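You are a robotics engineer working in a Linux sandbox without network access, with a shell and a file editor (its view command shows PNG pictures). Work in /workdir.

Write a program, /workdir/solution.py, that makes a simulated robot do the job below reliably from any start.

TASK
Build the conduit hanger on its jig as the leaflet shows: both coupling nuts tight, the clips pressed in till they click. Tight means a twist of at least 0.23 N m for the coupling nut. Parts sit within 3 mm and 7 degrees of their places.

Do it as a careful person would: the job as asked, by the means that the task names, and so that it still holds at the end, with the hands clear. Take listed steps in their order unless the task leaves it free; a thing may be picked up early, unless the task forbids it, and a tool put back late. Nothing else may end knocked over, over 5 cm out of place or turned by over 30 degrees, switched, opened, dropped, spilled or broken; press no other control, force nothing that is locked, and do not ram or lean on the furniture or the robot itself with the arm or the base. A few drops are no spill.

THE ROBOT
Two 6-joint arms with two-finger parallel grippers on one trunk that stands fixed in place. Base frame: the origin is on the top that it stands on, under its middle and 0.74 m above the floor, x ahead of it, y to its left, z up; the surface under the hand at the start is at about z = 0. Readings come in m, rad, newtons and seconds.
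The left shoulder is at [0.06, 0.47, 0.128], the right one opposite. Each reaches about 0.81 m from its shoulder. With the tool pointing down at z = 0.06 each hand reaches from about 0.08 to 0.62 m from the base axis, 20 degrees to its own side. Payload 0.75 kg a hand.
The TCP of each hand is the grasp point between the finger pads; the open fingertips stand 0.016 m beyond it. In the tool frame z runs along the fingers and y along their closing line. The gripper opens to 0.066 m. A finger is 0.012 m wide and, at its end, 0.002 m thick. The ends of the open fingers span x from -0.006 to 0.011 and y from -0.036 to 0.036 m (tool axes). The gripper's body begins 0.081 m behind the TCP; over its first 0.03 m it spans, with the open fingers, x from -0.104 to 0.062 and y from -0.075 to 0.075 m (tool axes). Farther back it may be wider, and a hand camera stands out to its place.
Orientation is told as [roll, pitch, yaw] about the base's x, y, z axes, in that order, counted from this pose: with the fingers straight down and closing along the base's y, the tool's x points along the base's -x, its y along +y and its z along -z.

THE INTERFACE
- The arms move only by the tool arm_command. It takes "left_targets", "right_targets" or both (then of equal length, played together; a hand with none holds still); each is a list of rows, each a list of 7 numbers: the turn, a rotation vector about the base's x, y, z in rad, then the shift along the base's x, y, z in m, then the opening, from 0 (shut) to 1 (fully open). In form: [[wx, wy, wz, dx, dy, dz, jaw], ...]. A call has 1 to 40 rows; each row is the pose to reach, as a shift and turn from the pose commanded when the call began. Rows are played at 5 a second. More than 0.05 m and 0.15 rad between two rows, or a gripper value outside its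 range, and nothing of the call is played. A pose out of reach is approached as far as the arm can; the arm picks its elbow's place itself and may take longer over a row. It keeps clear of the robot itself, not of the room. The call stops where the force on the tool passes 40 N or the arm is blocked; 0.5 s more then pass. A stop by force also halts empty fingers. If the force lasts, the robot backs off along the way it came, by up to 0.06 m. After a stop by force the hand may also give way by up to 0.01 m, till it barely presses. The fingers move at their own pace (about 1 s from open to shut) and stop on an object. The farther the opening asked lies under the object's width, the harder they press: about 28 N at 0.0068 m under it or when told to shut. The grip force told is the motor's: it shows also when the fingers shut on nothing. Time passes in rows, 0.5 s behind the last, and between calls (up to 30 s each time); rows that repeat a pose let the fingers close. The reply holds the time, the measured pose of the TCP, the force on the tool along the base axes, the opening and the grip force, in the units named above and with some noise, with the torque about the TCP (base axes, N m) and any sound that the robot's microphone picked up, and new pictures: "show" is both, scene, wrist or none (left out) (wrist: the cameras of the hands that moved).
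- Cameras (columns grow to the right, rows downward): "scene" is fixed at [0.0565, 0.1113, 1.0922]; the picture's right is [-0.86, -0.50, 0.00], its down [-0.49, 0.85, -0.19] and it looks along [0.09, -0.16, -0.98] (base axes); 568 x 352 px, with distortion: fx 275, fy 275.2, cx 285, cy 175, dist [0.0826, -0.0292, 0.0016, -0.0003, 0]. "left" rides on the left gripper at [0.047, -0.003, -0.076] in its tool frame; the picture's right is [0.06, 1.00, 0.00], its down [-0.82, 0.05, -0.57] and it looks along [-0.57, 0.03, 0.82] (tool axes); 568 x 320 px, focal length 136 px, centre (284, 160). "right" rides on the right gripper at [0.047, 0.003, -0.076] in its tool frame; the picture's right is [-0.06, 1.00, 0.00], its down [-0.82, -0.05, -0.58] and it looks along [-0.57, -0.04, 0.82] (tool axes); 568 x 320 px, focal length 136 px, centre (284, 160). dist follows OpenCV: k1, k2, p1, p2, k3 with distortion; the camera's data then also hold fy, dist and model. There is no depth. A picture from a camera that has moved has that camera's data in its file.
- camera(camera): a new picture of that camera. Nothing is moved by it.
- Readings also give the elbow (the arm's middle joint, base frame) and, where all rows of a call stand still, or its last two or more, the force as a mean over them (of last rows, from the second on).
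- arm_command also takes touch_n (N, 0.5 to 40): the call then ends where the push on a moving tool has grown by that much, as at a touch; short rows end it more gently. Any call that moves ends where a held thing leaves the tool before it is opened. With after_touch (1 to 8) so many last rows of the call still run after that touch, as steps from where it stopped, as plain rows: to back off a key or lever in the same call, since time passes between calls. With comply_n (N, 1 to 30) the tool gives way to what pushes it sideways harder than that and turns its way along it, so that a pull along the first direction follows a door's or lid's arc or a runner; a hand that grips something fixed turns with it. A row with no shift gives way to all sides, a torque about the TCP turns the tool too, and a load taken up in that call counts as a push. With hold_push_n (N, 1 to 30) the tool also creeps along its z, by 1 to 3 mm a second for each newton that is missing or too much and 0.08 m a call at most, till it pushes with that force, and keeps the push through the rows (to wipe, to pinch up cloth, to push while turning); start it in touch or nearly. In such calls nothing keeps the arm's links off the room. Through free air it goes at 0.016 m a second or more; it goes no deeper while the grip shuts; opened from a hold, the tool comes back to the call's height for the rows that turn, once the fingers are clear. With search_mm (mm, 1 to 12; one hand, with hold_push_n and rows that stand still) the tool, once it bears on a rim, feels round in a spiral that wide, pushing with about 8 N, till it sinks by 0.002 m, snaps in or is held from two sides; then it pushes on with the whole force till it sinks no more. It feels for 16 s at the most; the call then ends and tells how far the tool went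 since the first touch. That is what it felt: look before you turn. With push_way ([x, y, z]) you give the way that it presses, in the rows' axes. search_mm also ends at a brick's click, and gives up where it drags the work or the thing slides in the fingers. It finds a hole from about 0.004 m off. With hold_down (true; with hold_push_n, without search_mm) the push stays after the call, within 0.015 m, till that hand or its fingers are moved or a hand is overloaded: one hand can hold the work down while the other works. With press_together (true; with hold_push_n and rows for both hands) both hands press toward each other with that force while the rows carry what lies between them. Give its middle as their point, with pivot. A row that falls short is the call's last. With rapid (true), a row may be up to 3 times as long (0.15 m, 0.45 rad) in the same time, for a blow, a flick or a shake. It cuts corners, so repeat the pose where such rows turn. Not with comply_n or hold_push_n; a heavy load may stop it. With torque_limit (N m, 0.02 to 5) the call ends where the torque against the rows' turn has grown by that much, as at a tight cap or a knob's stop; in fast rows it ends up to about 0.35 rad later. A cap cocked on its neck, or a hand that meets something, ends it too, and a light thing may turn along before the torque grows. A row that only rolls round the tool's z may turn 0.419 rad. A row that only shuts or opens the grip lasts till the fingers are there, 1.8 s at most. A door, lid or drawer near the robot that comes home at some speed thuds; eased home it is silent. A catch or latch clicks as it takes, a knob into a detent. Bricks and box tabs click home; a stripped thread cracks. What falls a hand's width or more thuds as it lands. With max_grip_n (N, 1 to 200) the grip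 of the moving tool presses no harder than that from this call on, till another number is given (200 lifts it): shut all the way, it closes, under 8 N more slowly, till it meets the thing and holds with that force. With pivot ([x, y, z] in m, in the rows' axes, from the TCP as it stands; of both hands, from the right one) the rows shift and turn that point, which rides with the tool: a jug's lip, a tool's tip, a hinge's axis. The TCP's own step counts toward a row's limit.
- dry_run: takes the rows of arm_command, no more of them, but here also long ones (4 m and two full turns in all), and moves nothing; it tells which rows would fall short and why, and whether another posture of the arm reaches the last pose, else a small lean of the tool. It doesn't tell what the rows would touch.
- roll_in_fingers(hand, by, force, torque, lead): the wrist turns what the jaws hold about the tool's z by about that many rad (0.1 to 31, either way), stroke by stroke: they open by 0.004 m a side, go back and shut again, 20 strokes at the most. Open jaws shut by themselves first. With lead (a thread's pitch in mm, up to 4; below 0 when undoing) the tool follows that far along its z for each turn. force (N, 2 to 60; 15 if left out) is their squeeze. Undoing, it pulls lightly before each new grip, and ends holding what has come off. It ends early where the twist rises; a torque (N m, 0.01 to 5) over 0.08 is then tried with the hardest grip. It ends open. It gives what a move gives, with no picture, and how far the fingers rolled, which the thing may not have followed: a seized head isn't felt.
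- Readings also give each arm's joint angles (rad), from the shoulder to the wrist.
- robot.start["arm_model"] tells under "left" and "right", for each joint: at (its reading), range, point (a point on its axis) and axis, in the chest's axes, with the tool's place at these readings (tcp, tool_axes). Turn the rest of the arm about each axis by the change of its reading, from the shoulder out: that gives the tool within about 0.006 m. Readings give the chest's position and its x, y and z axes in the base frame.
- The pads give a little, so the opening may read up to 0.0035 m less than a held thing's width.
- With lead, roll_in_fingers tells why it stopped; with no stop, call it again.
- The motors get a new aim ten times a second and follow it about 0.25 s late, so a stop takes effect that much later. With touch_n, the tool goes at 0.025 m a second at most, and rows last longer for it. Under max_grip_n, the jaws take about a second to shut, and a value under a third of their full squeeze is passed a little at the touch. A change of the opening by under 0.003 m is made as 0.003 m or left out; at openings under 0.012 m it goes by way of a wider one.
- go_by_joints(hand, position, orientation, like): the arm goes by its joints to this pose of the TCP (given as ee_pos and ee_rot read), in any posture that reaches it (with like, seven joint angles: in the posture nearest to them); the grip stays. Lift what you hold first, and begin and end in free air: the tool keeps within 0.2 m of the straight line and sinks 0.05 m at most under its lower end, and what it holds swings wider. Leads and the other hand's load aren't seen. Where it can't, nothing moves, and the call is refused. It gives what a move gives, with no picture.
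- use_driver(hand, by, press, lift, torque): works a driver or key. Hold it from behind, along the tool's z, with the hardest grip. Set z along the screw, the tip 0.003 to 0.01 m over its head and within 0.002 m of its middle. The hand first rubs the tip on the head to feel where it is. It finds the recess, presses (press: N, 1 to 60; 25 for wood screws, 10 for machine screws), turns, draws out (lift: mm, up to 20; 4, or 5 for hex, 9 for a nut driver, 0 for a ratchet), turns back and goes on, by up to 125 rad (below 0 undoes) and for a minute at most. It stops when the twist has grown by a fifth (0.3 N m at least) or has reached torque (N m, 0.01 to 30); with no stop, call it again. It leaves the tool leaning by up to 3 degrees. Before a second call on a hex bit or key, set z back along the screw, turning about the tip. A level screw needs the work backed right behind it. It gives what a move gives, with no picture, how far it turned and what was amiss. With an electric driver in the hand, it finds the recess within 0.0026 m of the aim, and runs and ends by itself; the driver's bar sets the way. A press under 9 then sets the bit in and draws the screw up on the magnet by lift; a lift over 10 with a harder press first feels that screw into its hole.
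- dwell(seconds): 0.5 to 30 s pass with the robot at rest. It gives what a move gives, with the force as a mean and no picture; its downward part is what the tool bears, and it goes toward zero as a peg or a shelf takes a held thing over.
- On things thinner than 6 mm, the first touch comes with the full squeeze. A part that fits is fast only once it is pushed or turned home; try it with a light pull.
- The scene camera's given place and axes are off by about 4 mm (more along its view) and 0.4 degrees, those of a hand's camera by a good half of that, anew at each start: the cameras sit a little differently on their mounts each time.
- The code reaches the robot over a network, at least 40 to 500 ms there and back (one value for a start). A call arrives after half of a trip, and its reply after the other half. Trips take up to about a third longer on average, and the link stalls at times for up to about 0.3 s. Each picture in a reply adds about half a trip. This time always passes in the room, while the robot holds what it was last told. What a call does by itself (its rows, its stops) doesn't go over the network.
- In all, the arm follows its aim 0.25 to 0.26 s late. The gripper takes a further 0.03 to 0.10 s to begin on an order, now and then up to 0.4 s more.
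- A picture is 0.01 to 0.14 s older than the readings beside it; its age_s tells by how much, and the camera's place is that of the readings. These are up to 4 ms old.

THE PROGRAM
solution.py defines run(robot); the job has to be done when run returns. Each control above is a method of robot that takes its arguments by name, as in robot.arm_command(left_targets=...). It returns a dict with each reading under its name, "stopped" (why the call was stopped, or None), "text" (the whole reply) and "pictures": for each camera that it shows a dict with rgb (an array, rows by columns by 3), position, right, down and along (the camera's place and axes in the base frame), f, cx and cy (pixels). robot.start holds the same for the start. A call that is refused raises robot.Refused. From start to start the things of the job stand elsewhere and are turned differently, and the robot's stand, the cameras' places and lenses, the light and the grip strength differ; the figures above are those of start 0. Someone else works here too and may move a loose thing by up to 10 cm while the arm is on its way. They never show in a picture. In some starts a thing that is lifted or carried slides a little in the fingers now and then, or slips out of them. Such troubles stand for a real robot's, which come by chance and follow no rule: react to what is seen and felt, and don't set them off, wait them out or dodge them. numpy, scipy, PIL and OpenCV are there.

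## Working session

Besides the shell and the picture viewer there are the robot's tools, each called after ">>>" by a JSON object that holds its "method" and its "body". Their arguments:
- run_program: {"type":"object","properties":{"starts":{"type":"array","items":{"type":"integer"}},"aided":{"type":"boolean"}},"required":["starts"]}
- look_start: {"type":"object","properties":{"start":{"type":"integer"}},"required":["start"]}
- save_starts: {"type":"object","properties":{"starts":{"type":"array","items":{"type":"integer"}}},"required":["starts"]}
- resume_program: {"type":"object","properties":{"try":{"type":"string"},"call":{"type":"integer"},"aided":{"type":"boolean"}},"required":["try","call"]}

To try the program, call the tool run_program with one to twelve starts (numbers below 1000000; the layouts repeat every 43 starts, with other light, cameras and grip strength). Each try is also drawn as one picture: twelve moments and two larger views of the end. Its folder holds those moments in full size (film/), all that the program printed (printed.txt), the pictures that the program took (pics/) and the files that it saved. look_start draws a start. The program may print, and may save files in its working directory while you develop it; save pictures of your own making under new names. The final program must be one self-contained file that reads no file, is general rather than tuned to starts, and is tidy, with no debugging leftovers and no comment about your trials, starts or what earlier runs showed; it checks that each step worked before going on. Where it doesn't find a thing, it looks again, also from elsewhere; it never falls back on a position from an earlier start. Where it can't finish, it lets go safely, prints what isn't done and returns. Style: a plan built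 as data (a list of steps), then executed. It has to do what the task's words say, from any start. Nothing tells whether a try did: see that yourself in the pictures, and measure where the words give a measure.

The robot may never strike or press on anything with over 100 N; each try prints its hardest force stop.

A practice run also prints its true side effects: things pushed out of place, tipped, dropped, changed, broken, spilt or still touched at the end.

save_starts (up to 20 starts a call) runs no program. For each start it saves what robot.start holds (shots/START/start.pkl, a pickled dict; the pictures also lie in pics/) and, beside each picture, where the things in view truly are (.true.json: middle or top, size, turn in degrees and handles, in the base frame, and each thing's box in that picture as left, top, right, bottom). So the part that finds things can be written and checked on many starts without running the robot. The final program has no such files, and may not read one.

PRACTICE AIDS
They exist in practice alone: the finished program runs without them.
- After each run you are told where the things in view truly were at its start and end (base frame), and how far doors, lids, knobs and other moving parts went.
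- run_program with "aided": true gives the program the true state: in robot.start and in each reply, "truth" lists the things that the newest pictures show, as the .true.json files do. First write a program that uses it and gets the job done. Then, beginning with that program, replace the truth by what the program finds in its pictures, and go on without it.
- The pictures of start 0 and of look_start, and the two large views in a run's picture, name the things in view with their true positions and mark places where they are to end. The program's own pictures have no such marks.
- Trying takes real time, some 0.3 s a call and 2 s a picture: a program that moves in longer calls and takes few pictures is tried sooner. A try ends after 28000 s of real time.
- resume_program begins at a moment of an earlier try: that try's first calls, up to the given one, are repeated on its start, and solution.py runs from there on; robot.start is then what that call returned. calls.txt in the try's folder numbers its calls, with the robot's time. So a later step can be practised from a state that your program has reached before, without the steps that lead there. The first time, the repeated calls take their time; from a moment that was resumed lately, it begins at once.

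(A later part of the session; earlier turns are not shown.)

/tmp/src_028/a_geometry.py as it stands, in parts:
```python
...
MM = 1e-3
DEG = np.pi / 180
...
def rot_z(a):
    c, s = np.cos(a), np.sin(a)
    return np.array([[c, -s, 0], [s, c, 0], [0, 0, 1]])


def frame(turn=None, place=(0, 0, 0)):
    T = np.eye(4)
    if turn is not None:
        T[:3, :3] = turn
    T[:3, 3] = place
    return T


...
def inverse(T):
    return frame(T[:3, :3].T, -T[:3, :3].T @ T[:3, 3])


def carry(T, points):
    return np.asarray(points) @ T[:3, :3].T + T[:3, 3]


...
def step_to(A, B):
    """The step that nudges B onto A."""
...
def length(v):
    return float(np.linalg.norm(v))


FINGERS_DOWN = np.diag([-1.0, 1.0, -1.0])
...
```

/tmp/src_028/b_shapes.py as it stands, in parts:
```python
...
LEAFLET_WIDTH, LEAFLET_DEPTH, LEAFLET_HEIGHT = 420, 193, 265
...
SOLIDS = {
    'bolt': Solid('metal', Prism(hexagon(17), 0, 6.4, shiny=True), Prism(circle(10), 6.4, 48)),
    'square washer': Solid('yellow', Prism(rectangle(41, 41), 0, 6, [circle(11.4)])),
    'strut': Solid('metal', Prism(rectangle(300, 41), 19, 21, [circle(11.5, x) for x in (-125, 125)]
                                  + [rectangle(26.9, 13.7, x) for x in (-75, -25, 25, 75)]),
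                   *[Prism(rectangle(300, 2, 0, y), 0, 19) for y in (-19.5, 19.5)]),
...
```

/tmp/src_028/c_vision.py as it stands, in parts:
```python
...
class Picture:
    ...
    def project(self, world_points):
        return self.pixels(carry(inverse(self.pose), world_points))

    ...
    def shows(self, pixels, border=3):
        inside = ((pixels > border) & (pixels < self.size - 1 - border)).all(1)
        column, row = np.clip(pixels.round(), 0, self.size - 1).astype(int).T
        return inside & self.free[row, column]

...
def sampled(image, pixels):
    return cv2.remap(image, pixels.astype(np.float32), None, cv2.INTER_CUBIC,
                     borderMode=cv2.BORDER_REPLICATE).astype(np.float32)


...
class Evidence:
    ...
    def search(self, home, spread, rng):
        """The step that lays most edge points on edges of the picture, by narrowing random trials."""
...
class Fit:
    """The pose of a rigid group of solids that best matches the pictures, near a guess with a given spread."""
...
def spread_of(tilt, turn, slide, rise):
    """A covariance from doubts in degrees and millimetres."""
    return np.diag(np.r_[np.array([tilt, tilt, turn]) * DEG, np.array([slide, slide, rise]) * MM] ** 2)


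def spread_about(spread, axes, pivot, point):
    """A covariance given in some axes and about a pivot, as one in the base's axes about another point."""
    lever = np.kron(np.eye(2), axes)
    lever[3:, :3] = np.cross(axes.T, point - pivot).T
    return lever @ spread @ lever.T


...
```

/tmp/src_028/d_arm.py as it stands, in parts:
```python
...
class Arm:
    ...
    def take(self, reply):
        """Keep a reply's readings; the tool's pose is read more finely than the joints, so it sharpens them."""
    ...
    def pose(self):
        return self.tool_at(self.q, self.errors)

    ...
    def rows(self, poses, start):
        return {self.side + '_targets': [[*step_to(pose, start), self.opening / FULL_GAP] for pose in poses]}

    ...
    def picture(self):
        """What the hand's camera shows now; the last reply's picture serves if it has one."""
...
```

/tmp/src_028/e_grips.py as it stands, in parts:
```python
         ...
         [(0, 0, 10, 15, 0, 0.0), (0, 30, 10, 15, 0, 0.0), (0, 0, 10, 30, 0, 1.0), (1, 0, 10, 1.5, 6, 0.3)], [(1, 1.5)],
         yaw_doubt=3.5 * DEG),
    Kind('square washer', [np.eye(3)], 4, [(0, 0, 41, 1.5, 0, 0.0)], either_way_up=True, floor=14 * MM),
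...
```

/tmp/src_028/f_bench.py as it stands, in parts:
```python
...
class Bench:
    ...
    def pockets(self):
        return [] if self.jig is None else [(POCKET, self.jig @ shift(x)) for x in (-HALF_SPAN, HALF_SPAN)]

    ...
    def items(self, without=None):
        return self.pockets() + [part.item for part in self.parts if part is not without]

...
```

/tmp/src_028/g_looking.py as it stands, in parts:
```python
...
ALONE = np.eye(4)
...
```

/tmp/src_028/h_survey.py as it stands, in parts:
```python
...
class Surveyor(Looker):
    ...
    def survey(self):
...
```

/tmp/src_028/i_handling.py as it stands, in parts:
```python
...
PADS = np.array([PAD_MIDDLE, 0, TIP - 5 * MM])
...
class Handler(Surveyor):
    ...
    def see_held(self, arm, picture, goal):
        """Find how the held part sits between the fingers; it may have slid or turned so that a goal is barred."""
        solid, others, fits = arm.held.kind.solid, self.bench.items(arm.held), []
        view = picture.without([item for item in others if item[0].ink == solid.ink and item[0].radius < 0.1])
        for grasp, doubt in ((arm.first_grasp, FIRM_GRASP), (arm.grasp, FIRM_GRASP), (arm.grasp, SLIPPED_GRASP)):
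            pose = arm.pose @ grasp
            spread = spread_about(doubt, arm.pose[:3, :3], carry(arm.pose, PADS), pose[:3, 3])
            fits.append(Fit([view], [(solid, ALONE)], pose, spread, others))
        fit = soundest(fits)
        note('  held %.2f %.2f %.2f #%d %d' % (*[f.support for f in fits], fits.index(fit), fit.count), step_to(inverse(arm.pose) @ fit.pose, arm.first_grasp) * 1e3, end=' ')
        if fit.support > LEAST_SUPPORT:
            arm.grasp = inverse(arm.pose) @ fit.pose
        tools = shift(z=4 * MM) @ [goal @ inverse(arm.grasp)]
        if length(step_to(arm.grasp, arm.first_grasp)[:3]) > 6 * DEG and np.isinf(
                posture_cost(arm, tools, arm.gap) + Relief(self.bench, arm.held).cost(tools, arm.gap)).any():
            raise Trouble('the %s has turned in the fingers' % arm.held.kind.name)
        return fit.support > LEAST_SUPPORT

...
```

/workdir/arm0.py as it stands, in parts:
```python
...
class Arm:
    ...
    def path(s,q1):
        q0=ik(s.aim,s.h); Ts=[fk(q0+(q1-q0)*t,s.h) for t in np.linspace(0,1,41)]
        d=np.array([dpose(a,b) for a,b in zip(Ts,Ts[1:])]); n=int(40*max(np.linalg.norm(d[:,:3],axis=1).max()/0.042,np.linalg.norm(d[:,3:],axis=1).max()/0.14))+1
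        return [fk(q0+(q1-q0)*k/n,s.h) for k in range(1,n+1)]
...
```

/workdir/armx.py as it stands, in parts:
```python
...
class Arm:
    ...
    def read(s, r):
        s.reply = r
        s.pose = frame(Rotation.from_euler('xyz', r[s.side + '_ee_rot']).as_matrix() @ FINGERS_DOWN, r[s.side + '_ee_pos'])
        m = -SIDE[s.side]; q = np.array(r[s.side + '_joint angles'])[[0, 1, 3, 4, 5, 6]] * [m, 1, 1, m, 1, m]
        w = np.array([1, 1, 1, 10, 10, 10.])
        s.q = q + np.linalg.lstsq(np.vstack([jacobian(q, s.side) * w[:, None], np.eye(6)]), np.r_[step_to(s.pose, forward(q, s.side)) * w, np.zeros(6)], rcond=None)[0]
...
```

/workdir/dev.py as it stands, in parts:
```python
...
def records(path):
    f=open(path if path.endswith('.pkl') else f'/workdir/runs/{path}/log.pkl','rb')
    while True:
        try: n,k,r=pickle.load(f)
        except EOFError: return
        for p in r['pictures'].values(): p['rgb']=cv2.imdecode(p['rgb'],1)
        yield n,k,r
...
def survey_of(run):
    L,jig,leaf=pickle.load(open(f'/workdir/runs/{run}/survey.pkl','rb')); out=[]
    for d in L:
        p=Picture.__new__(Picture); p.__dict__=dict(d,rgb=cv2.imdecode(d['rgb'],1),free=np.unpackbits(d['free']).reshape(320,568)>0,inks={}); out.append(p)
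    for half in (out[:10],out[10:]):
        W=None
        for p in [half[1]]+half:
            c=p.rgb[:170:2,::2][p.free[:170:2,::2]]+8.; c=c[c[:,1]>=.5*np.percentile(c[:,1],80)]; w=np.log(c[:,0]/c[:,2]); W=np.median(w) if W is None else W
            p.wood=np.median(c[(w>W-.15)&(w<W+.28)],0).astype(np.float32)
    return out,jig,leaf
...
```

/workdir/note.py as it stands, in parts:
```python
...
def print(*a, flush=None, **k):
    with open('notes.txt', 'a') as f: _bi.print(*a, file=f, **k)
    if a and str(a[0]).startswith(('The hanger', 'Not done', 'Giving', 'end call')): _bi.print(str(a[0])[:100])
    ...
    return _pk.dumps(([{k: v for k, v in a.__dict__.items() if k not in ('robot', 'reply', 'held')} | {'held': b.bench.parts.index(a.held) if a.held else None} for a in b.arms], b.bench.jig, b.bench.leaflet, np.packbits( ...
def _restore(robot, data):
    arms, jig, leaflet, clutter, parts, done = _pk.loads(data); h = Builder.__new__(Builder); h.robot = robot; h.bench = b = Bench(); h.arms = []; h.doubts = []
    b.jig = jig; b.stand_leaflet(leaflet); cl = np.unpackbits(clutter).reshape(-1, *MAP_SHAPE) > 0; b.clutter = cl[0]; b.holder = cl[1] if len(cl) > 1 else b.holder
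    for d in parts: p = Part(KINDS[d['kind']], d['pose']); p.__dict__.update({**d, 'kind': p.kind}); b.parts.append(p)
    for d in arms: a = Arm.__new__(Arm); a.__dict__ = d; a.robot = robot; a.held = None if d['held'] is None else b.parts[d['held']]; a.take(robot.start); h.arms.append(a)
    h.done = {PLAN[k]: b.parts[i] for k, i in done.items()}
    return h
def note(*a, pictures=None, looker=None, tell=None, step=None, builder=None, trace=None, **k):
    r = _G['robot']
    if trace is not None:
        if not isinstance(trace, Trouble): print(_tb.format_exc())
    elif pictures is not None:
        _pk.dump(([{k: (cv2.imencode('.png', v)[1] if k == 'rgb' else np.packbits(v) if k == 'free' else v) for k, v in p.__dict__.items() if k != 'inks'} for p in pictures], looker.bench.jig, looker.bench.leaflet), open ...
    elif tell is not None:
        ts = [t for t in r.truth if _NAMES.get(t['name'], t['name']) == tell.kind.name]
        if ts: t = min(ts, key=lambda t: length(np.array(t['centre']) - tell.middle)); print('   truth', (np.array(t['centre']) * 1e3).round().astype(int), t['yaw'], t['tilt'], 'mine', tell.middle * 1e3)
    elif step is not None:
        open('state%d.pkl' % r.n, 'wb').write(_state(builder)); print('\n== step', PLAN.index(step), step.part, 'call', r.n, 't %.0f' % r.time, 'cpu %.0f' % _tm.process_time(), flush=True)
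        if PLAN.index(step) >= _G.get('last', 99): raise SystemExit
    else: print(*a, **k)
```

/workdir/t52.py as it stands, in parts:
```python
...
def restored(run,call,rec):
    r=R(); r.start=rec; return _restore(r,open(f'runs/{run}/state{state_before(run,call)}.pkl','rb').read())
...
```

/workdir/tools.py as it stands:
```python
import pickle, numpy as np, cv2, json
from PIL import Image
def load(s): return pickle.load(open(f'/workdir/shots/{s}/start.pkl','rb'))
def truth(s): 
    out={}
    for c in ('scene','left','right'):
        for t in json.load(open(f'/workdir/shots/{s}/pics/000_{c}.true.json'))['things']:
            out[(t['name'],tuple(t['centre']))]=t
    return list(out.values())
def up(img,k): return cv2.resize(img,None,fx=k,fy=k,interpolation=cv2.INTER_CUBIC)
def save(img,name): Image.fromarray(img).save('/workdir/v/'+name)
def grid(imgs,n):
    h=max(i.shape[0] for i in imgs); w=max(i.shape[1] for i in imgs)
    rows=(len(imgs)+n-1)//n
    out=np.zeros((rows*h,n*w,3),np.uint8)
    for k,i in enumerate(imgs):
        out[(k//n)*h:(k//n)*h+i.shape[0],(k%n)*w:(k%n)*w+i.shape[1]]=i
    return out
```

```bash
cd /workdir; cat > t73.py <<'E'
import pickle,glob,sys,numpy as np,re
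def recs(path):
    f=open(path,'rb')
    while True:
        try: yield pickle.load(f)
        except EOFError: return
for d in sorted(glob.glob('runs/02[678]_start*')):
    txt=open(d+'/notes.txt').read(); m=re.search(r'== step 2 .*? call (\d+)',txt)
    if not m: continue
    end=int(m.group(1)); out=[]; last=None
    for i,(n,k,r) in enumerate(recs(d+'/log.pkl')):
        if i>end: break
        if r['pictures'] and i>30:
            for side in ('left','right'):
                if side in r['pictures'] and r[side+'_finger_gap']<.012:
                    p=np.array(r[side+'_ee_pos']); ts=[t for t in r.get('truth',[]) if t['name']=='hex bolt' and np.linalg.norm(np.array(t['centre'])-p)<.04]
                    if ts:
                        if last is None or i-last>12: out.append('|')
                        out.append('%d'%((ts[0]['yaw'])%60-30)); last=i
    print(d[5:],' '.join(out))
E
python t73.py
```

```text
027_start109 | 1 1 | 2 2
027_start68 | 1 0 | 0 0 | 0
027_start69 | -5 -4 | 0 0
027_start70 | 1 1 | 2 2
027_start71 | 1 1 | 1 1
027_start72 | 2 2 | -2 -2 -2 -3 -2
027_start73 | -5 -5 -3 | -1 -1
027_start75 | 1 1 1 | 0 -1
027_start76 | 4 3 | -14 -14 -14 -14 -13 -13
028_start68 | 16 16 | -1 -2 | 1 1 0
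028_start72 | 4 4 | -4 -4 -4
028_start73 | 1 1 | 2 1
028_start74 | 1 0 | 1 2
028_start78 | 3 3 | 1 1
028_start79 | -2 -2 | 2 2
028_start80 | -1 -1 | 12 12 12 12 12 12 12 12 12 12
028_start81 | 2 2 | 11 12 12 11 12 12 12 12 | 12 12
028_start82 | 1 1 | 1 0
028_start83 | 2 2 | 0 0
028_start84 | 3 3 | -2 -2
028_start85 | 1 1 | -6 -7 -6
```

```bash
cd /workdir; cat > t74.py <<'E'
from dev import *
for d,lo,hi in (('028_start80',60,80),('028_start81',61,80),('028_start68',41,58),('027_start76',40,110)):
    print(d); 
    for i,(n,k,r) in enumerate(records(d)):
        if i>hi: break
        if i>=lo and r['pictures']:
            for side in r['pictures']:
                p=np.array(r[side+'_ee_pos']); ts=sorted([t for t in r.get('truth',[]) if t['name']=='hex bolt'],key=lambda t:length(np.array(t['centre'])-p))
                R=Rotation.from_euler('xyz',r[side+'_ee_rot']).as_matrix()@FINGERS_DOWN
                ty=np.degrees(np.arctan2(R[1,1],R[0,1]))
                if ts: print('  ',i,side,'gap %.0f'%(r[side+'_finger_gap']*1e3),'tool y yaw %.0f'%ty,'truth',ts[0]['yaw'],ts[0]['tilt'],'diff mod30 %.0f'%((ts[0]['yaw']-ty+15)%30-15),p*1e3)
E
python t74.py
```

```text
028_start80
   60 left gap 66 tool y yaw -150 truth 94.0 0 diff mod30 4 [314.  355.4  88.2]
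   61 left gap 66 tool y yaw -150 truth 94.0 0 diff mod30 4 [279.2 453.9  88.2]
   62 left gap 66 tool y yaw 180 truth 94.0 0 diff mod30 4 [285.9 491.8  47.1]
   63 left gap 24 tool y yaw 93 truth 94.0 0 diff mod30 1 [296.8 427.9  77.6]
   67 left gap 8 tool y yaw -89 truth -78.0 0 diff mod30 11 [277.7  23.5  72.1]
   68 left gap 8 tool y yaw -89 truth -78.0 1 diff mod30 11 [278.9  22.9  63.2]
   74 left gap 8 tool y yaw -89 truth -78.0 1 diff mod30 11 [278.4  22.7  64.2]
   79 left gap 8 tool y yaw -89 truth -78.0 1 diff mod30 11 [278.1  23.1  63.5]
028_start81
   61 left gap 66 tool y yaw -108 truth -70.0 0 diff mod30 8 [278.5 180.2  86.8]
   62 left gap 66 tool y yaw -109 truth -70.0 0 diff mod30 9 [178.8 166.3  90.2]
   63 left gap 66 tool y yaw -51 truth -70.0 0 diff mod30 11 [164.5 200.8 103.7]
   64 left gap 24 tool y yaw -3 truth -70.0 0 diff mod30 -7 [213.7 168.5  79.1]
   68 left gap 8 tool y yaw 39 truth -19.0 0 diff mod30 2 [ 291.6 -155.9   69.8]
   69 left gap 8 tool y yaw 39 truth -18.0 0 diff mod30 3 [ 292.8 -156.3   61.4]
   74 left gap 8 tool y yaw 40 truth -18.0 1 diff mod30 2 [ 292.8 -156.1   60.6]
028_start68
   41 left gap 66 tool y yaw -92 truth -43.0 0 diff mod30 -11 [336.6 181.9 125.6]
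   42 left gap 66 tool y yaw -123 truth -43.0 0 diff mod30 -10 [133.7 189.2 100.9]
   43 left gap 66 tool y yaw -33 truth -43.0 0 diff mod30 -10 [133.7 183.5  94.1]
   44 left gap 24 tool y yaw 164 truth -43.0 0 diff mod30 3 [140.6 204.9  74. ]
   48 left gap 8 tool y yaw -2 truth 166.0 0 diff mod30 -12 [284.8 179.5  75.6]
   49 left gap 8 tool y yaw -2 truth 166.0 0 diff mod30 -12 [286.  178.4  66.1]
027_start76
   40 right gap 66 tool y yaw 90 truth -20.0 0 diff mod30 10 [308.6 -59.6 168.2]
   41 right gap 66 tool y yaw 90 truth -20.0 0 diff mod30 10 [350.5 -60.5 171. ]
   42 right gap 66 tool y yaw 90 truth -20.0 0 diff mod30 10 [ 380.8 -329.9  174.5]
   43 right gap 66 tool y yaw 90 truth -20.0 0 diff mod30 10 [ 329.4 -330.5  169.6]
   44 right gap 66 tool y yaw 90 truth -20.0 0 diff mod30 10 [ 231.3 -331.9  168.9]
   45 right gap 66 tool y yaw 90 truth -20.0 0 diff mod30 10 [ 200.3 -290.4  169.1]
   46 right gap 66 tool y yaw 90 truth -20.0 0 diff mod30 10 [ 199.5 -248.4  169.3]
   47 right gap 66 tool y yaw -57 truth -20.0 0 diff mod30 7 [218.5 -48.7 120. ]
   48 right gap 66 tool y yaw -118 truth -20.0 0 diff mod30 8 [224.  -95.  121.5]
   49 right gap 66 tool y yaw -179 truth -20.0 0 diff mod30 9 [ 182.6 -121.1  125.5]
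   50 right gap 66 tool y yaw -178 truth -81.0 0 diff mod30 7 [182.5 123.3 123.2]
   51 right gap 66 tool y yaw 153 truth -20.0 0 diff mod30 7 [203.8 -18.2 112. ]
   52 right gap 66 tool y yaw 93 truth -20.0 0 diff mod30 7 [239.3 -72.4 116. ]
   53 right gap 66 tool y yaw 33 truth -81.0 0 diff mod30 6 [210.2 121.8 117. ]
   54 right gap 66 tool y yaw 3 truth -20.0 0 diff mod30 7 [ 176.3 -137.5  115.3]
   56 left gap 66 tool y yaw 147 truth -20.0 0 diff mod30 13 [204.8 -36.4 126.2]
   57 left gap 66 tool y yaw 86 truth -81.0 0 diff mod30 13 [221.6 183.  131.5]
   58 left gap 66 tool y yaw 27 truth -81.0 0 diff mod30 12 [175.5 224.7 112.2]
   59 left gap 66 tool y yaw -3 truth -81.0 0 diff mod30 12 [200.5 120.6 117.1]
   60 left gap 66 tool y yaw -7 truth -81.0 0 diff mod30 -14 [178.1 -18.3 104.8]
   61 left gap 66 tool y yaw -65 truth -20.0 0 diff mod30 15 [204.1 -54.1 120.1]
   62 left gap 66 tool y yaw -8 truth -81.0 0 diff mod30 -13 [179.1 226.4 111. ]
   63 left gap 66 tool y yaw -125 truth -81.0 0 diff mod30 14 [208.9 180.3 134.2]
   65 right gap 66 tool y yaw 92 truth -81.0 0 diff mod30 7 [137.3 -41.3  65.2]
   66 right gap 66 tool y yaw 31 truth -81.0 0 diff mod30 8 [  63.1 -134.2   39.9]
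   67 right gap 34 tool y yaw -150 truth -81.0 0 diff mod30 9 [104.9 -67.9  64.2]
   72 right gap 18 tool y yaw 92 truth -20.0 0 diff mod30 8 [371.5 -16.7  43.8]
   80 right gap 33 tool y yaw 93 truth -20.0 0 diff mod30 7 [340.9 -12.8  61.9]
   82 left gap 66 tool y yaw 84 truth -81.0 0 diff mod30 -15 [147.4 188.1  72.6]
   84 left gap 66 tool y yaw 113 truth -81.0 0 diff mod30 -14 [ 97.6 279.7  69.3]
   85 left gap 24 tool y yaw 87 truth -81.0 0 diff mod30 12 [114.8 193.5  71.9]
   91 left gap 8 tool y yaw 24 truth -146.0 0 diff mod30 10 [201.9 181.2  74.3]
   92 left gap 8 tool y yaw 24 truth -147.0 1 diff mod30 9 [198.  185.4  62.8]
   107 left gap 22 tool y yaw 24 truth -146.0 0 diff mod30 10 [206.8 174.6  97.2]
   108 left gap 66 tool y yaw 84 truth -146.0 0 diff mod30 10 [248.6 258.5  74.5]
   109 left gap 66 tool y yaw 87 truth -20.0 0 diff mod30 13 [394.   79.8  94.4]
   110 left gap 66 tool y yaw 56 truth -20.0 0 diff mod30 14 [422.4 139.   88.5]
```

```bash
cd /workdir; cat t52.py | head -30; cat > t75.py <<'E'
from dev import *
import re
src=open('note.py').read(); G={}; 
exec(src[src.index('def _restore'):src.index('def note(')].replace('_pk','pickle'))
class R: 
    class Refused(Exception): pass
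for d in sorted(glob.glob('runs/028_start*')):
    txt=open(d+'/notes.txt').read(); end=int(re.search(r'== step 2 .*? call (\d+)',txt).group(1)); first=int(re.search(r'== step 0 .*? call (\d+)',txt).group(1))
    out=[]; last=None; h=None
    for i,(n,k,r) in enumerate(records(d[5:])):
        if i==0: rb=R(); rb.start=r; h=_restore(rb,open(d+'/state%d.pkl'%first,'rb').read())
        if i>end: break
        if r['pictures'] and i>first:
            for a in h.arms:
                if a.side in r['pictures'] and r[a.side+'_finger_gap']<.012:
                    a.take(r); p=a.pose[:3,3]; ts=[t for t in r.get('truth',[]) if t['name']=='hex bolt' and np.linalg.norm(np.array(t['centre'])-p)<.04]
                    if not ts: continue
                    if last is None or i-last>12: out.append('|'); cnt=0
                    last=i; cnt+=1
                    if cnt>3: continue
                    t=ts[0]; pose=frame(rot_z(30*DEG),np.array(t['centre'])-[0,0,.024]); pic=a.picture(); res=[]
                    for yd in (0.7,10):
                        f=Fit([pic],[(SOLIDS['bolt'],ALONE)],pose,spread_of(1.5,yd,1.3,1.3),h.bench.pockets()); res.append(f)
                    out.append('%d>%.0f(%.2f %.2f sd%.0f)'%(t['yaw']%60-30,np.degrees(step_to(f.pose,pose)[2]),res[0].support,f.support,np.degrees(np.sqrt(f.spread[2,2]))))
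    print(d[5:],' '.join(out),flush=True)
E
python t75.py
```

```text
from dev import *
import glob,re
exec(open('note.py').read().split('def note(')[0].replace("def print(","def _p("))
class R: pass
def state_before(run,call):
    ks=sorted(int(re.search(r'state(\d+)',f).group(1)) for f in glob.glob(f'runs/{run}/state*.pkl'))
    return max(k for k in ks if k<call)
def restored(run,call,rec):
    r=R(); r.start=rec; return _restore(r,open(f'runs/{run}/state{state_before(run,call)}.pkl','rb').read())
if __name__=='__main__':
  ims=[]
  for run,cs in [('61',[474,513]),('62',[447]),('63',[561]),('64',[508]),('49',[332]),('66',[351])]:
    run='025_start'+run; T={}
    for i,(n,k,r) in enumerate(records(run)):
        for t in r.get('truth',[]): T[t.get('id',(t['name'],round(t['centre'][0],2),round(t['centre'][1],2)))]=(i,t)
        if i in cs:
            h=restored(run,i,r); a=h.arms[1]; tool=a.pose; S=2.4
            im=np.full((560,560,3),255,np.uint8); c=tool[:2,3]
            px=lambda p:tuple(np.int32([280-(p[1]-c[1])*1e3*S,280-(p[0]-c[0])*1e3*S]))
            rel=Relief(h.bench)
            g=np.stack(np.meshgrid(np.arange(560),np.arange(560),indexing='ij'),-1); P=c+(280-g)/S/1e3
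            im[h.bench.clutter[cells(P)]]=(235,235,200); im[rel.tight[cells(P)]>0]=(200,200,200)
            for j,t in T.values():
                if j>i-12 or 'holder' in t['name'] or 'spanner' in t['name']:
                    if j>i-100:
                        pts=np.array(t['centre'][:2])+rectangle(*t['size'][:2])@rot_z(t['yaw']*DEG)[:2,:2].T
                        cv2.polylines(im,[np.array([px(p) for p in pts])],True,(0,120,0),1); cv2.putText(im,t['name'][:12]+' %d'%(t['size'][2]*1e3),px(t['centre']),0,0.4,(0,90,0),1)
            for s,Tt in h.bench.known_things():
                if s is TAB: cv2.polylines(im,[np.array([px(p) for p in carry(Tt,s.prisms[0].rings[0])])],True,(0,0,255),1)
            for p in np.vstack([carry(tool,opened(FINGERS,a.gap)[0]),carry(tool,PALM)]):
028_start68 | 16>0(0.57 0.58 sd5) 16>-2(0.51 0.48 sd5) | -1>2(0.69 0.72 sd3) -2>2(0.71 0.73 sd3) | 1>-1(0.80 0.81 sd7) 1>0(0.51 0.50 sd8) 0>-1(0.52 0.53 sd7)
028_start72 | 4>2(0.51 0.57 sd4) 4>3(0.56 0.63 sd4) | -4>0(0.63 0.63 sd6) -4>-1(0.72 0.71 sd5) -4>0(0.68 0.69 sd6)
028_start73 | 1>4(0.33 0.41 sd6) 1>4(0.44 0.49 sd7) | 2>2(0.63 0.64 sd3) 1>1(0.60 0.60 sd3)
028_start74 | 1>0(0.62 0.66 sd3) 0>-0(0.67 0.69 sd4) | 1>1(0.77 0.76 sd6) 2>2(0.71 0.74 sd5)
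028_start78 | 3>1(0.45 0.46 sd6) 3>1(0.57 0.51 sd8) | 1>1(0.68 0.67 sd6) 1>-1(0.83 0.85 sd6)
028_start79 | -2>-2(0.52 0.52 sd5) -2>-3(0.51 0.53 sd5) | 2>0(0.53 0.54 sd5) 2>0(0.54 0.55 sd6)
028_start80 | -1>-2(0.57 0.58 sd4) -1>-2(0.50 0.54 sd4) | 12>9(0.59 0.72 sd3) 12>6(0.52 0.64 sd5) 12>6(0.57 0.67 sd4)
028_start81 | 2>-1(0.59 0.58 sd4) 2>-0(0.51 0.51 sd4) | 11>10(0.40 0.53 sd2) 12>9(0.44 0.62 sd2) 12>9(0.41 0.52 sd2) | 12>7(0.50 0.52 sd3) 12>8(0.42 0.44 sd3)
028_start82 | 1>-1(0.37 0.41 sd6) 1>0(0.56 0.55 sd6) | 1>2(0.61 0.63 sd3) 0>1(0.65 0.63 sd3)
028_start83 | 2>2(0.58 0.60 sd4) 2>1(0.47 0.46 sd4) | 0>1(0.85 0.87 sd6) 0>1(0.92 0.93 sd5)
028_start84 | 3>2(0.50 0.51 sd4) 3>1(0.55 0.56 sd4) | -2>1(0.59 0.61 sd5) -2>1(0.56 0.58 sd6)
028_start85 | 1>-2(0.57 0.57 sd7) 1>-0(0.47 0.47 sd7) | -6>-6(0.60 0.71 sd3) -7>-6(0.61 0.71 sd3) -6>-6(0.60 0.69 sd3)
```

```bash
cd /workdir; awk '/== step 7/,/== step 8/' runs/028_start74/notes.txt | cut -c1-240 | head -40; echo ------; awk '/== step 6/,/== step 7/' runs/028_start83/notes.txt | cut -c1-240; echo -----; awk '/== step 12/,0' runs/028_start82/notes.txt | cut -c1-240;  echo -----; awk '/== step 12/,0' runs/028_start73/notes.txt | cut -c1-240
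```

```text
== step 7 coupling nut call 213 t 604 cpu 112
 study coupling nut rest 1 1.11 [54 57 57] [-0.7 -0.2 -0.8 -0.1 0.0 0.1] [442 -69 8.8] [-0.5 -0.1 0.8]
   truth [443 -69   9] 168.0 90 mine [442 -69 8.8]
 take right pitch -0 w 20  0.60 98 [0.9 0.4 -0.3 0.6] a1.9 short [1.5 -0.0 -0.6] push 0 gap 18.5 N 29
  held 0.55 0.55 0.54 #0 109 [0.5 0.9 7.3 0.2 0.2 -0.1] h0.7 lower 0.7 aimed -0.0 push 1>8 [2.0 0.7 -0.2]
  left 0.20 [9.3 0.7 -0.1 0.1]
   truth [443 -68   9] 0.0 90 mine [442 -69 8.5]
 study coupling nut rest 1 0.99 [39 43 43] [-0.1 -0.5 0.7 -0.0 -0.0 0.0] [443 -68 9.6] [0.9 0.7 1.0]
   truth [443 -68   9] 0.0 90 mine [443 -68 9.6]
 take left pitch -37 w 20  0.67 99 [0.2 -0.4 0.0 -0.1] a3.5 a2.7 short [-0.2 -0.7 0.2] push 1 gap 18.5 N 29
  held 0.53 0.53 0.56 #0 89 [-0.3 16 -1.1 0.1 -0.1 0.6] h0.5 lower 0.3 aimed -3.9 push 2>5 [-4.9 -0.6 1.3]
  left 0.55 [28 -1.2 0.9 0.1]
 take left pitch -0 w 17 final 0.54 76 [-7.6 -0.1 0.1 0.1] a5.3 a5.8 a3.9 a6.4 short [-1.8 -0.7 -5.0] push 0 gap 32.4 N 0
Trouble with the coupling nut at -125 mm: the fingers did not close well on the coupling nut.

== step 7 coupling nut call 256 t 742 cpu 122
 study coupling nut rest 0 1.08 [57 58 58] [-1.1 0.7 -0.2 -0.0 -0.0 0.0] [398 1.1 16] [-0.3 0.0 0.3]
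 take left pitch 0 w 17 final 0.81 79 [16 0.4 -0.1 0.2] a2.7 a4.9 a2.4 short [-0.6 1.7 1.4] push 2 gap 16.1 N 29
  held 0.61 0.61 0.61 #0 53 [-0.6 -6.2 0.7 0.3 -0.0 -0.1] seat 0.70 314 [-1.8 0.8 0.3 0.7]
  held 0.64 0.64 0.64 #0 51 [-0.4 -7.8 0.4 0.4 -0.1 -0.2] seat 0.69 320 [-3.3 0.8 0.1 0.7]
h0.8 h2.0 h2.3 h1.4 h2.0 h0.8 h0.9 h1.6 h2.4 h0.9 lower 0.5 aimed -1.8 push 1>7 [0.9 0.1 -0.4]
[5.2 0.01 3] h1.5 h0.9 g16.1 [10.5 0.01 6] h0.4 g16.1 [15.7 0.03 3] h2.0 h0.5 g16.1 [20.9 0.00 3] h1.0 g16.1 [26.1 -0.00 1] h0.8 g16.1 [31.4 -0.03 7] h0.7 g16.1 {#325 stopped in row 14 (left hand): the torque grew by the amount asked; the c
h3.2 h2.1 h1.0 h0.7 g16.3 0.03/16.3 0.24/16.3 0.29/16.3 0.39/16.3 0.38/16.3 
The twist on the coupling nut at -125 mm came to 0.38 N m.
   truth [280  75  72] 91.0 180 mine [280 75 73]

== step 8 coupling nut call 343 t 943 cpu 128
------
== step 6 saddle washer call 193 t 537 cpu 111
 study saddle washer rest 0 1.40 [57 57 57] [-1.1 0.7 -0.2 -0.0 -0.0 -0.0] [308 411 7.8] [-0.3 0.2 0.3]
   truth [308 411   8] -31.0 0 mine [308 411 8.1]
 take left pitch -30 w 52 final 0.47 151 [-0.1 -0.5 0.3 -0.4] short [0.3 -0.6 0.4] push 2 gap 51.7 N 25
{#199 stopped in row 3 (left hand): the held thing left the tool; the commanded pose is now the measured one} {#200 stopped in row 1 (left hand): the held thing left the tool; the commanded pose is now the measured one} Trouble with the sad

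== step 6 saddle washer call 201 t 561 cpu 115
 spot saddle washer 1.21 0.00 [307 411 8.2]
 study saddle washer rest 0 1.32 [52 51 51] [0.4 0.4 0.1 -0.0 0.0 -0.0] [307 411 7.8] [-0.0 0.1 -0.4]
   truth [307 411   8] -31.0 0 mine [307 411 8.0]
 take left pitch -30 w 52 final 0.52 152 [-4.2 -0.3 0.0 -0.2] a2.0 short [0.1 -0.7 0.3] push 2 gap 51.7 N 25
  held 0.68 0.68 0.69 #0 151 [3.7 12 -5.1 -0.7 -0.0 0.4] seat 0.71 403 [-0.5 0.2 -0.5 0.4]
  held 0.66 0.66 0.66 #0 150 [3.4 9.1 -3.9 -0.8 0.1 0.5] seat 0.72 406 [-0.3 0.4 -0.4 0.4]
h0.8 h0.6 h0.8 h2.5 h0.6 lower 14.5 aimed 6.6 push 1>8 [4.6 1.9 -3.5]
  held 0.67 0.66 0.67 #0 149 [4.2 9.4 -4.8 -0.7 -0.0 0.4] seat 0.70 408 [-0.4 0.3 -0.6 0.4]
h1.2 h0.2 lower -0.5 aimed -8.5 push -0>8 [4.6 1.3 -1.7]
   truth [ 281 -126   49] 90.0 0 mine [280 -125 49]
  sits 0.64 0.64 279 [4.7 0.8 5.5 0.5 -0.2 -0.0]

== step 7 coupling nut call 240 t 656 cpu 126
-----
== step 12 small clip call 509 t 1333 cpu 173
 study small clip rest 4 0.95 [24 57 58] [-52 -243 -151 6.8 -2.5 2.5] [426 -305 18] [-3.4 -0.0 1.0]
   truth [ 426 -305   18] -18.0 57 mine [426 -305 18]
 take right pitch -10 w 31  0.59 155 [12 -0.4 0.0 -0.0] short [1.1 -0.1 -0.6] push 2 gap 29.7 N 33
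  held 0.41 0.41 0.41 #0 177 [0.5 -5.4 6.4 0.8 0.2 -0.1] h0.4 lower 0.2 aimed -4.3 push 2>6 [-4.0 0.4 1.6]
  left 0.53 [-1.6 0.6 1.7 0.1]
   truth [401  21  18] -180.0 0 mine [401 22 18]
 take left pitch 15 w 22 final 0.02 139 [0.5 -0.0 0.7 -0.0] Trouble with the small clip at +75 mm: the small clip has moved.

== step 12 small clip call 526 t 1387 cpu 178
 study small clip rest 1 0.02 [1.7 1.6 1.6] [-0.0 0.0 3.2 0.2 0.0 0.3] [394 36 12] [-6.3 14 -6.2]
 spot small clip 1.33 0.00 [440 56 18]
Trouble with the small clip at +75 mm: no small clip lies where one was seen.

== step 12 small clip call 531 t 1407 cpu 184

== step 12 small clip call 531 t 1407 cpu 184
 study small clip rest 0 1.43 [64 64 64] [0.0 2.2 -0.3 -0.1 -0.0 0.0] [440 56 18] [-0.1 -0.3 0.4]
   truth [440  56  18] -178.0 0 mine [440 56 18]
 take left pitch 15 w 22 final 0.69 139 [3.5 -0.2 -0.1 0.0] short [-0.6 0.3 1.1] push 1 gap 21.5 N 33
  held 0.67 0.67 0.65 #0 145 [-1.4 -12 2.7 0.3 -0.0 -0.5] seat 0.80 172 [-0.8 -0.3 0.6 0.4]
  held 0.53 0.53 0.54 #0 144 [0.1 -24 2.8 -0.0 -0.1 -0.5] seat 0.79 132 [-1.0 -0.6 0.7 0.2]
h0.7 h0.8 h0.9 h0.4 lower 1.5 aimed -0.7 push 2>12 [5.1 0.8 -0.8]
14 14 17 17 {#553 heard: snap} 17 click
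   truth [279 -24  61] 90.0 0 mine [279 -24 61]
The hanger is built.
end call 558 t 1476 cpu 189 MB 194
-----
== step 12 small clip call 497 t 1233 cpu 164
 study small clip rest 1 1.09 [38 39 39] [0.4 -0.6 -0.5 0.0 0.0 0.0] [186 -300 12] [0.2 0.0 0.3]
   truth [ 186 -299   11] 10.0 90 mine [186 -300 12]
(no reach) (no reach)  take right pitch 0 w 40  0.37 169 [0.4 0.4 0.4 -0.2] short [-0.6 1.0 -0.1] push 1 gap 17.5 N 26
  held 0.04 0.04 0.04 #0 135 [-2.2 3.3 0.2 0.3 -0.3 0.4] h0.6 lower 0.7 aimed -1.3 push 1>8 [0.8 0.2 0.9]
  left 0.05 [36 1.3 -1.0 0.0]
   truth [ 245 -228   11] 9.0 90 mine [240 -220 11]
 study small clip rest 1 1.05 [34 34 34] [-0.9 -0.5 1.9 -0.1 -0.0 0.0] [244 -229 12] [4.3 -8.6 0.8]
   truth [ 245 -228   11] 9.0 90 mine [244 -229 12]
 take right pitch 45 w 31  0.33 146 [8.4 -0.7 1.3 -0.4] short [0.1 0.4 -0.1] push 1 gap 30.0 N 25
  held 0.42 0.42 0.45 #0 133 [0.8 -3.5 -2.6 -0.6 -0.0 -1.4] h1.0 lower 1.0 aimed -2.7 push 2>12 [-2.7 0.8 2.4]
  left 0.44 [1.3 1.3 3.4 0.1]
   truth [ 247 -225   18] 179.0 0 mine [246 -225 18]
 take right pitch -0 w 22 final 0.48 127 [-11 -0.4 -0.3 -0.4] short [0.7 0.1 -0.1] push 2 gap 21.5 N 26
  held 0.36 0.36 0.37 #0 136 [1.6 25 -6.4 1.5 -0.0 -2.0] seat 0.43 150 [-0.7 -0.4 -0.7 1.0]
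  held 0.28 0.29 0.29 #0 135 [-2.2 28 2.0 1.7 -0.2 -2.2] seat 0.35 110 [-1.2 -0.5 -0.4 1.2]
h1.0 h0.3 lower 6.2 aimed 2.7 push 1>10 [1.9 0.1 0.4]
  held 0.30 0.32 0.32 #0 134 [-1.7 30 2.0 1.7 -0.1 -2.2] seat 0.39 110 [-1.1 -0.7 -0.4 1.4]
h0.6 h0.9 h0.8 lower 6.9 aimed 3.7 push 1>8 [-1.8 0.2 1.2]
  held 0.32 0.31 0.31 #0 134 [0.9 33 -3.6 1.9 -0.1 -2.1] seat 0.42 108 [-0.9 -0.7 -0.3 1.5]
h0.5 lower 0.7 aimed -2.2 push 3>10 [-0.1 0.7 0.3]
16 {#561 heard: snap} 10 click
   truth [280 -26  61] 89.0 0 mine [279 -26 62]
The hanger is built.
end call 567 t 1388 cpu 182 MB 192
```

```bash
cd /workdir; cat > t76.py <<'E'
from t52 import *
run,lo,hi,side=sys.argv[1],int(sys.argv[2]),int(sys.argv[3]),sys.argv[4]
a=None
for i,(n,k,r) in enumerate(records(run)):
    if i>hi: break
    if i>=lo and 'refused' not in r and side+'_ee_pos' in r:
        if a is None: a=[x for x in restored(run,i,r).arms if x.side==side][0]; cmd=np.eye(4); 
        a.take(r); rows=k.get(side+'_targets')
        print(i,n,len(rows or []),{x:y for x,y in k.items() if 'targets' not in x},'last',np.array(rows[-1])[:6]*1e3 if rows else '','q',(a.q*1e3).round(0),'p',a.pose[:3,3]*1e3,'F',r[side+'_wrist_force'],(r['stopped'] or '')[:60])
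E
python t76.py 028_start74 243 268 left | cut -c1-260
```

```text
243 arm_command 4 {} last [0.2 -0.1 0.5 0.1 -0.0 -2.5] q [-601 847 1196 -1130 1229 1938] p [405 10 24] F [0.2, -0.5, 1.3] 
244 arm_command 4 {} last [0.2 -0.1 0.5 0.1 -0.0 -2.5] q [-600 847 1198 -1136 1228 1939] p [405 10 24] F [0.1, 1.0, 4.7] 
245 arm_command 2 {} last [-16 -18 -6.2 0.6 -0.9 18] q [-599 847 1201 -1139 1229 1939] p [404 11 24] F [7.3, -4.2, 0.2] 
246 arm_command 1 {} last [0.0 0.0 0.0 0.0 0.0 0.0] q [-599 846 1202 -1137 1230 1935] p [404 11 24] F [3.0, -3.1, -0.8] 
247 arm_command 7 {'show': 'wrist'} last [-11 -19 -2.2 18 33 38] q [-528 783 1222 -1107 1307 1931] p [421 44 52] F [1.2, -1.1, -2.9] 
248 arm_command 26 {'show': 'wrist'} last [1048 511 1354 -43 -42 12] q [-901 923 584 -106 1645 -419] p [399 2.2 77] F [7.8, -10.0, 1.6] 
249 arm_command 7 {'touch_n': 14} last [25 27 0.4 -1.0 -1.0 -67] q [-903 932 695 -112 1518 -407] p [399 -1.2 39] F [0.8, -1.3, 2.1] 
250 arm_command 6 {'touch_n': 14} last [8.6 -3.1 13 2.1 3.8 -4.4] q [-901 922 747 -106 1488 -408] p [398 4.1 29] F [2.7, -2.6, 0.1] 
251 arm_command 7 {'touch_n': 14} last [-11 -1.7 -4.2 -1.4 -4.1 4.1] q [-901 912 761 -110 1473 -409] p [397 2.8 31] F [0.9, -1.3, 1.8] 
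252 arm_command 7 {'touch_n': 14} last [2.6 -5.5 -2.3 1.9 -0.8 2.7] q [-902 929 696 -106 1517 -410] p [400 -0.4 40] F [0.4, -1.0, 1.0] 
253 arm_command 6 {'touch_n': 14} last [1.3 7.4 -5.7 -2.0 0.8 -5.1] q [-902 930 733 -110 1495 -401] p [397 2.5 29] F [-0.1, 1.5, 0.3] 
254 arm_command 2 {} last [-14 -12 1.6 2.2 -0.3 11] q [-902 929 731 -108 1497 -402] p [397 2.4 30] F [-3.1, 4.6, -1.3] 
255 arm_command 1 {} last [0.0 0.0 0.0 0.0 0.0 0.0] q [-902 929 730 -109 1497 -402] p [397 2.1 30] F [-3.5, 4.4, -0.6] 
256 arm_command 7 {'show': 'wrist'} last [11 8.7 -11 -0.1 1.7 36] q [-902 919 602 -109 1634 -404] p [397 2.3 74] F [-5.3, 6.7, -1.7] 
257 arm_command 6 {'show': 'wrist'} last [-199 -363 55 4.5 0.3 24] q [-954 597 1203 89 1011 -517] p [403 -0.6 86] F [4.6, -6.3, -0.9] 
258 arm_command 21 {'show': 'wrist'} last [-318 1293 1297 38 54 -49] q [-550 750 1196 -881 1262 -1332] p [432 58 45] F [0.9, 0.8, 2.0] 
259 arm_command 36 {'show': 'wrist'} last [802 932 2310 -44 -56 27] q [-903 913 592 -108 1636 1704] p [398 0.6 80] F [-3.4, 4.2, 0.5] 
260 arm_command 7 {'touch_n': 14} last [6.8 14 42 1.1 1.1 -50] q [-902 928 711 -110 1505 1689] p [399 -0.5 37] F [0.8, -1.2, 1.3] 
261 arm_command 6 {'touch_n': 14} last [5.8 -3.5 -8.9 0.5 1.6 -1.7] q [-901 927 734 -108 1489 1698] p [398 1.9 30] F [0.4, -1.2, 1.4] 
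262 arm_command 7 {'touch_n': 14} last [-5.0 3.6 3.9 -2.6 -2.6 2.3] q [-904 923 730 -112 1492 1688] p [397 -0.2 33] F [2.4, -1.9, 1.8] 
263 arm_command 7 {'touch_n': 14} last [3.5 -6.0 -4.7 3.4 2.4 0.4] q [-902 915 738 -103 1494 1696] p [398 2.8 36] F [-1.7, 2.1, 1.6] 
264 arm_command 1 {} last [0.0 0.0 0.0 0.0 0.0 0.0] q [-902 915 740 -106 1491 1698] p [398 2.1 35] F [1.5, -3.4, 7.5] 
265 arm_command 3 {} last [-40 -32 -6.4 1.7 -2.4 48] q [-902 908 688 -105 1549 1700] p [398 2.2 55] F [-0.5, 0.5, -3.1] 
266 arm_command 39 {'show': 'wrist'} last [-104 -191 -2014 -126 72 43] q [-1016 348 1473 -111 1321 -2641] p [281 72 113] F [3.9, -6.2, -1.0] 
267 arm_command 4 {'show': 'wrist'} last [-1.4 -7.5 4.0 1.1 2.0 -5.2] q [-1016 344 1496 -109 1299 -2643] p [281 73 108] F [3.7, -4.8, 0.1] 
268 arm_command 6 {} last [28 18 4.5 1.5 1.5 -19] q [-1014 344 1511 -108 1282 -2646] p [281 75 104] F [0.7, -1.6, 1.5] 
```

```bash
cd /workdir; cat > t77.py <<'E'
from dev import *
best=[]
for run in ('028_start78','028_start81','028_start83'):
    ps,jig,leaf=survey_of(run)
    # rectify front face of the leaflet from the survey pictures and the look pictures
    W,H=1260,846
    u,v=np.meshgrid(np.linspace(1,-1,W),np.linspace(1,0,H))
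    P=np.stack([-(1-v)*LEAFLET_DEPTH/2*MM,u*LEAFLET_WIDTH/2*MM,v*LEAFLET_HEIGHT*MM],-1).reshape(-1,3)
    P=carry(leaf,P); acc=np.zeros((H,W,3)); w=np.zeros((H,W,1))
    for p in ps:
        px=p.project(P); ok=p.shows(px)&(carry(inverse(p.pose),P)[:,2]>0); d=np.linalg.norm(P-p.pose[:3,3],axis=1)
        ww=(ok/d**30).reshape(H,W,1); im=sampled(p.rgb,px.reshape(H,W,2)); m=ww>w; acc=np.where(m,im,acc); w=np.maximum(w,ww)
    best.append(acc.clip(0,255).astype(np.uint8))
save(best[1],'a.png')
E
python t77.py; ls v | head -50; ls runs | head -30
```

```text
a.png
b.png
c.png
c0.png
c10.png
c3.png
c30.png
c5.png
c8.png
clips.png
d.png
o.png
002_start1
005_start0
006_start0
006_start1
007_start0
008_start0
008_start10
008_start3
008_start8
009_start0
009_start3
010_start0
010_start5
011_start0
012_start0
013_start0
014_start0
015_start0
015_start14
015_start23
015_start3
015_start30
015_start43
015_start5
015_start8
015_start86
016_start0
017_start0
018_start0
019_start0
```

View /workdir/v/a.png

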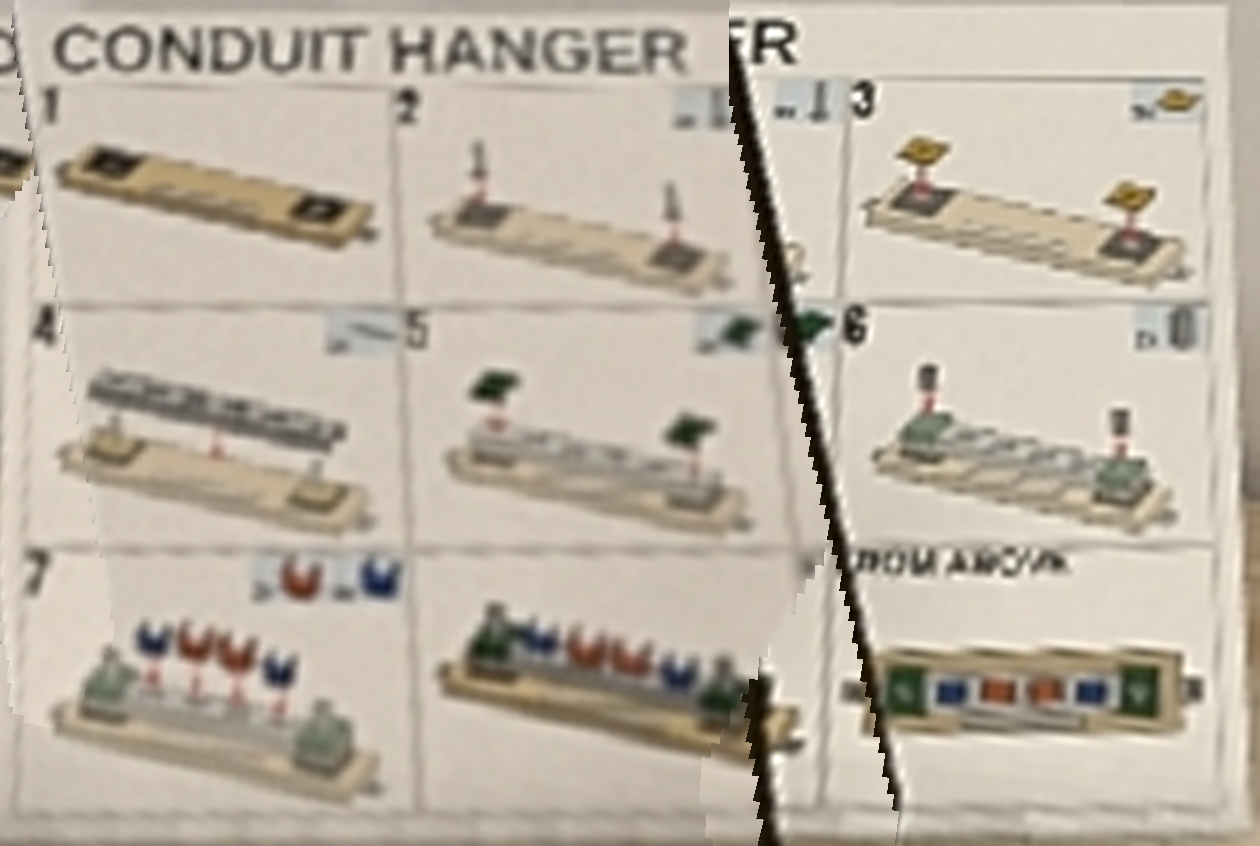

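```bash
cd /workdir; cat > t78.py <<'E'
from dev import *
seen={}
for d in sorted(glob.glob('runs/02*_start*'),reverse=True):
    s=int(d.split('start')[1])
    if os.path.exists(d+'/survey.pkl') and s%43 not in seen: seen[s%43]=d[5:]
ims=[]
for lay,run in sorted(seen.items()):
    try: ps,jig,leaf=survey_of(run)
    except Exception as e: print(run,e); continue
    W,H=200,90
    u,v=np.meshgrid(np.linspace(-.25,-1.05,W),np.linspace(.42,.0,H))
    P=carry(leaf,np.stack([-(1-v)*LEAFLET_DEPTH/2*MM,u*LEAFLET_WIDTH/2*MM,v*LEAFLET_HEIGHT*MM],-1).reshape(-1,3))
    p=max(ps,key=lambda p:(p.shows(p.project(P))&(carry(inverse(p.pose),P)[:,2]>0)).mean()**4/np.linalg.norm(P.mean(0)-p.pose[:3,3]))
    im=sampled(p.rgb,p.project(P).reshape(H,W,2)).clip(0,255).astype(np.uint8).copy(); cv2.putText(im,str(lay),(2,85),0,.5,(255,0,0),1); ims.append(im)
print(len(ims),sorted(set(range(43))-set(seen)))
save(grid(ims,6),'a.png')
E
python t78.py
```

```text
43 []
```

View /workdir/v/a.png

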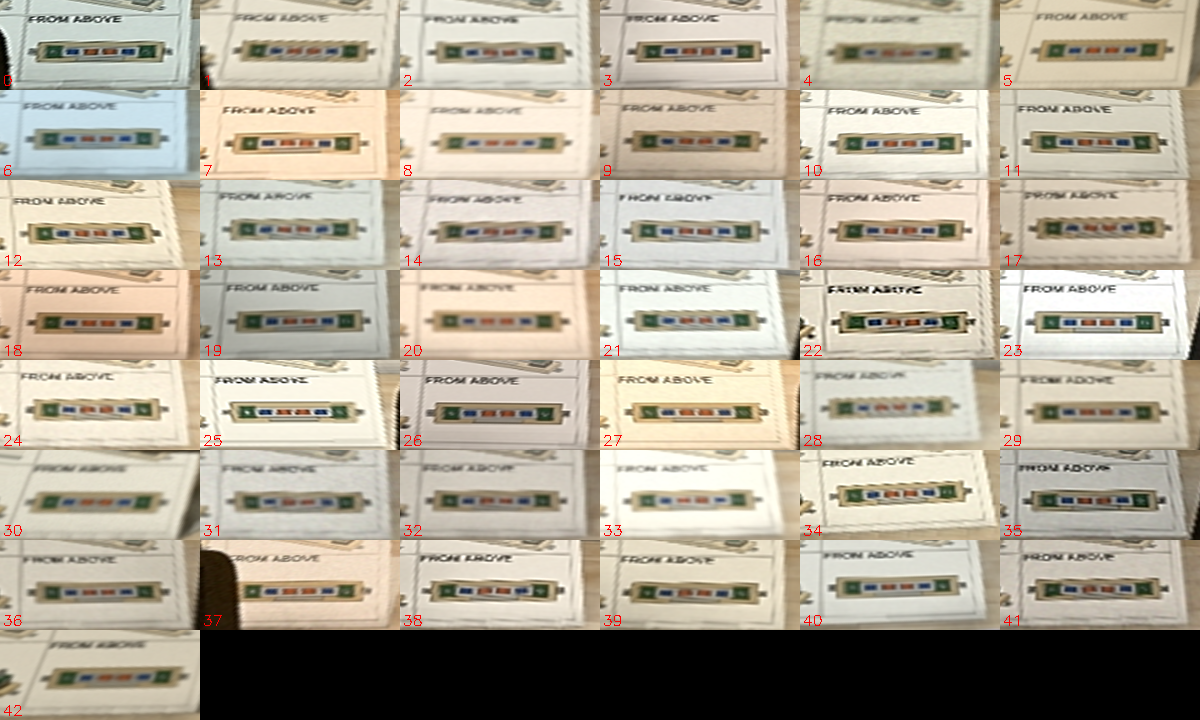

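```bash
cd /workdir; cat ed.py; python - <<'E'
from ed import *
import inspect
s=open('src/i_handling.py').read()
old="""            spread = spread_about(doubt, arm.pose[:3, :3], carry(arm.pose, PADS), pose[:3, 3])
"""
new=old+"""            spread[:3, :3] += np.outer(pose[:3, 2], pose[:3, 2]) * (2 * arm.held.kind.yaw_doubt) ** 2
"""
assert s.count(old)==1; open('src/i_handling.py','w').write(s.replace(old,new))
s=open('src/e_grips.py').read(); assert s.count('yaw_doubt=3.5 * DEG')==1; open('src/e_grips.py','w').write(s.replace('yaw_doubt=3.5 * DEG','yaw_doubt=4.5 * DEG'))
E
python mk.py
```

```text
def sub(f,a,b,n=1):
    f='/workdir/'+f; s=open(f).read(); assert s.count(a)>=1,(f,a); open(f,'w').write(s.replace(a,b) if n==0 else s.replace(a,b,n))
def between(f,a,b,new):
    f='/workdir/'+f; s=open(f).read(); i=s.index(a); j=s.index(b,i) if b else len(s); open(f,'w').write(s[:i]+new+s[j:])
2281 lines
```

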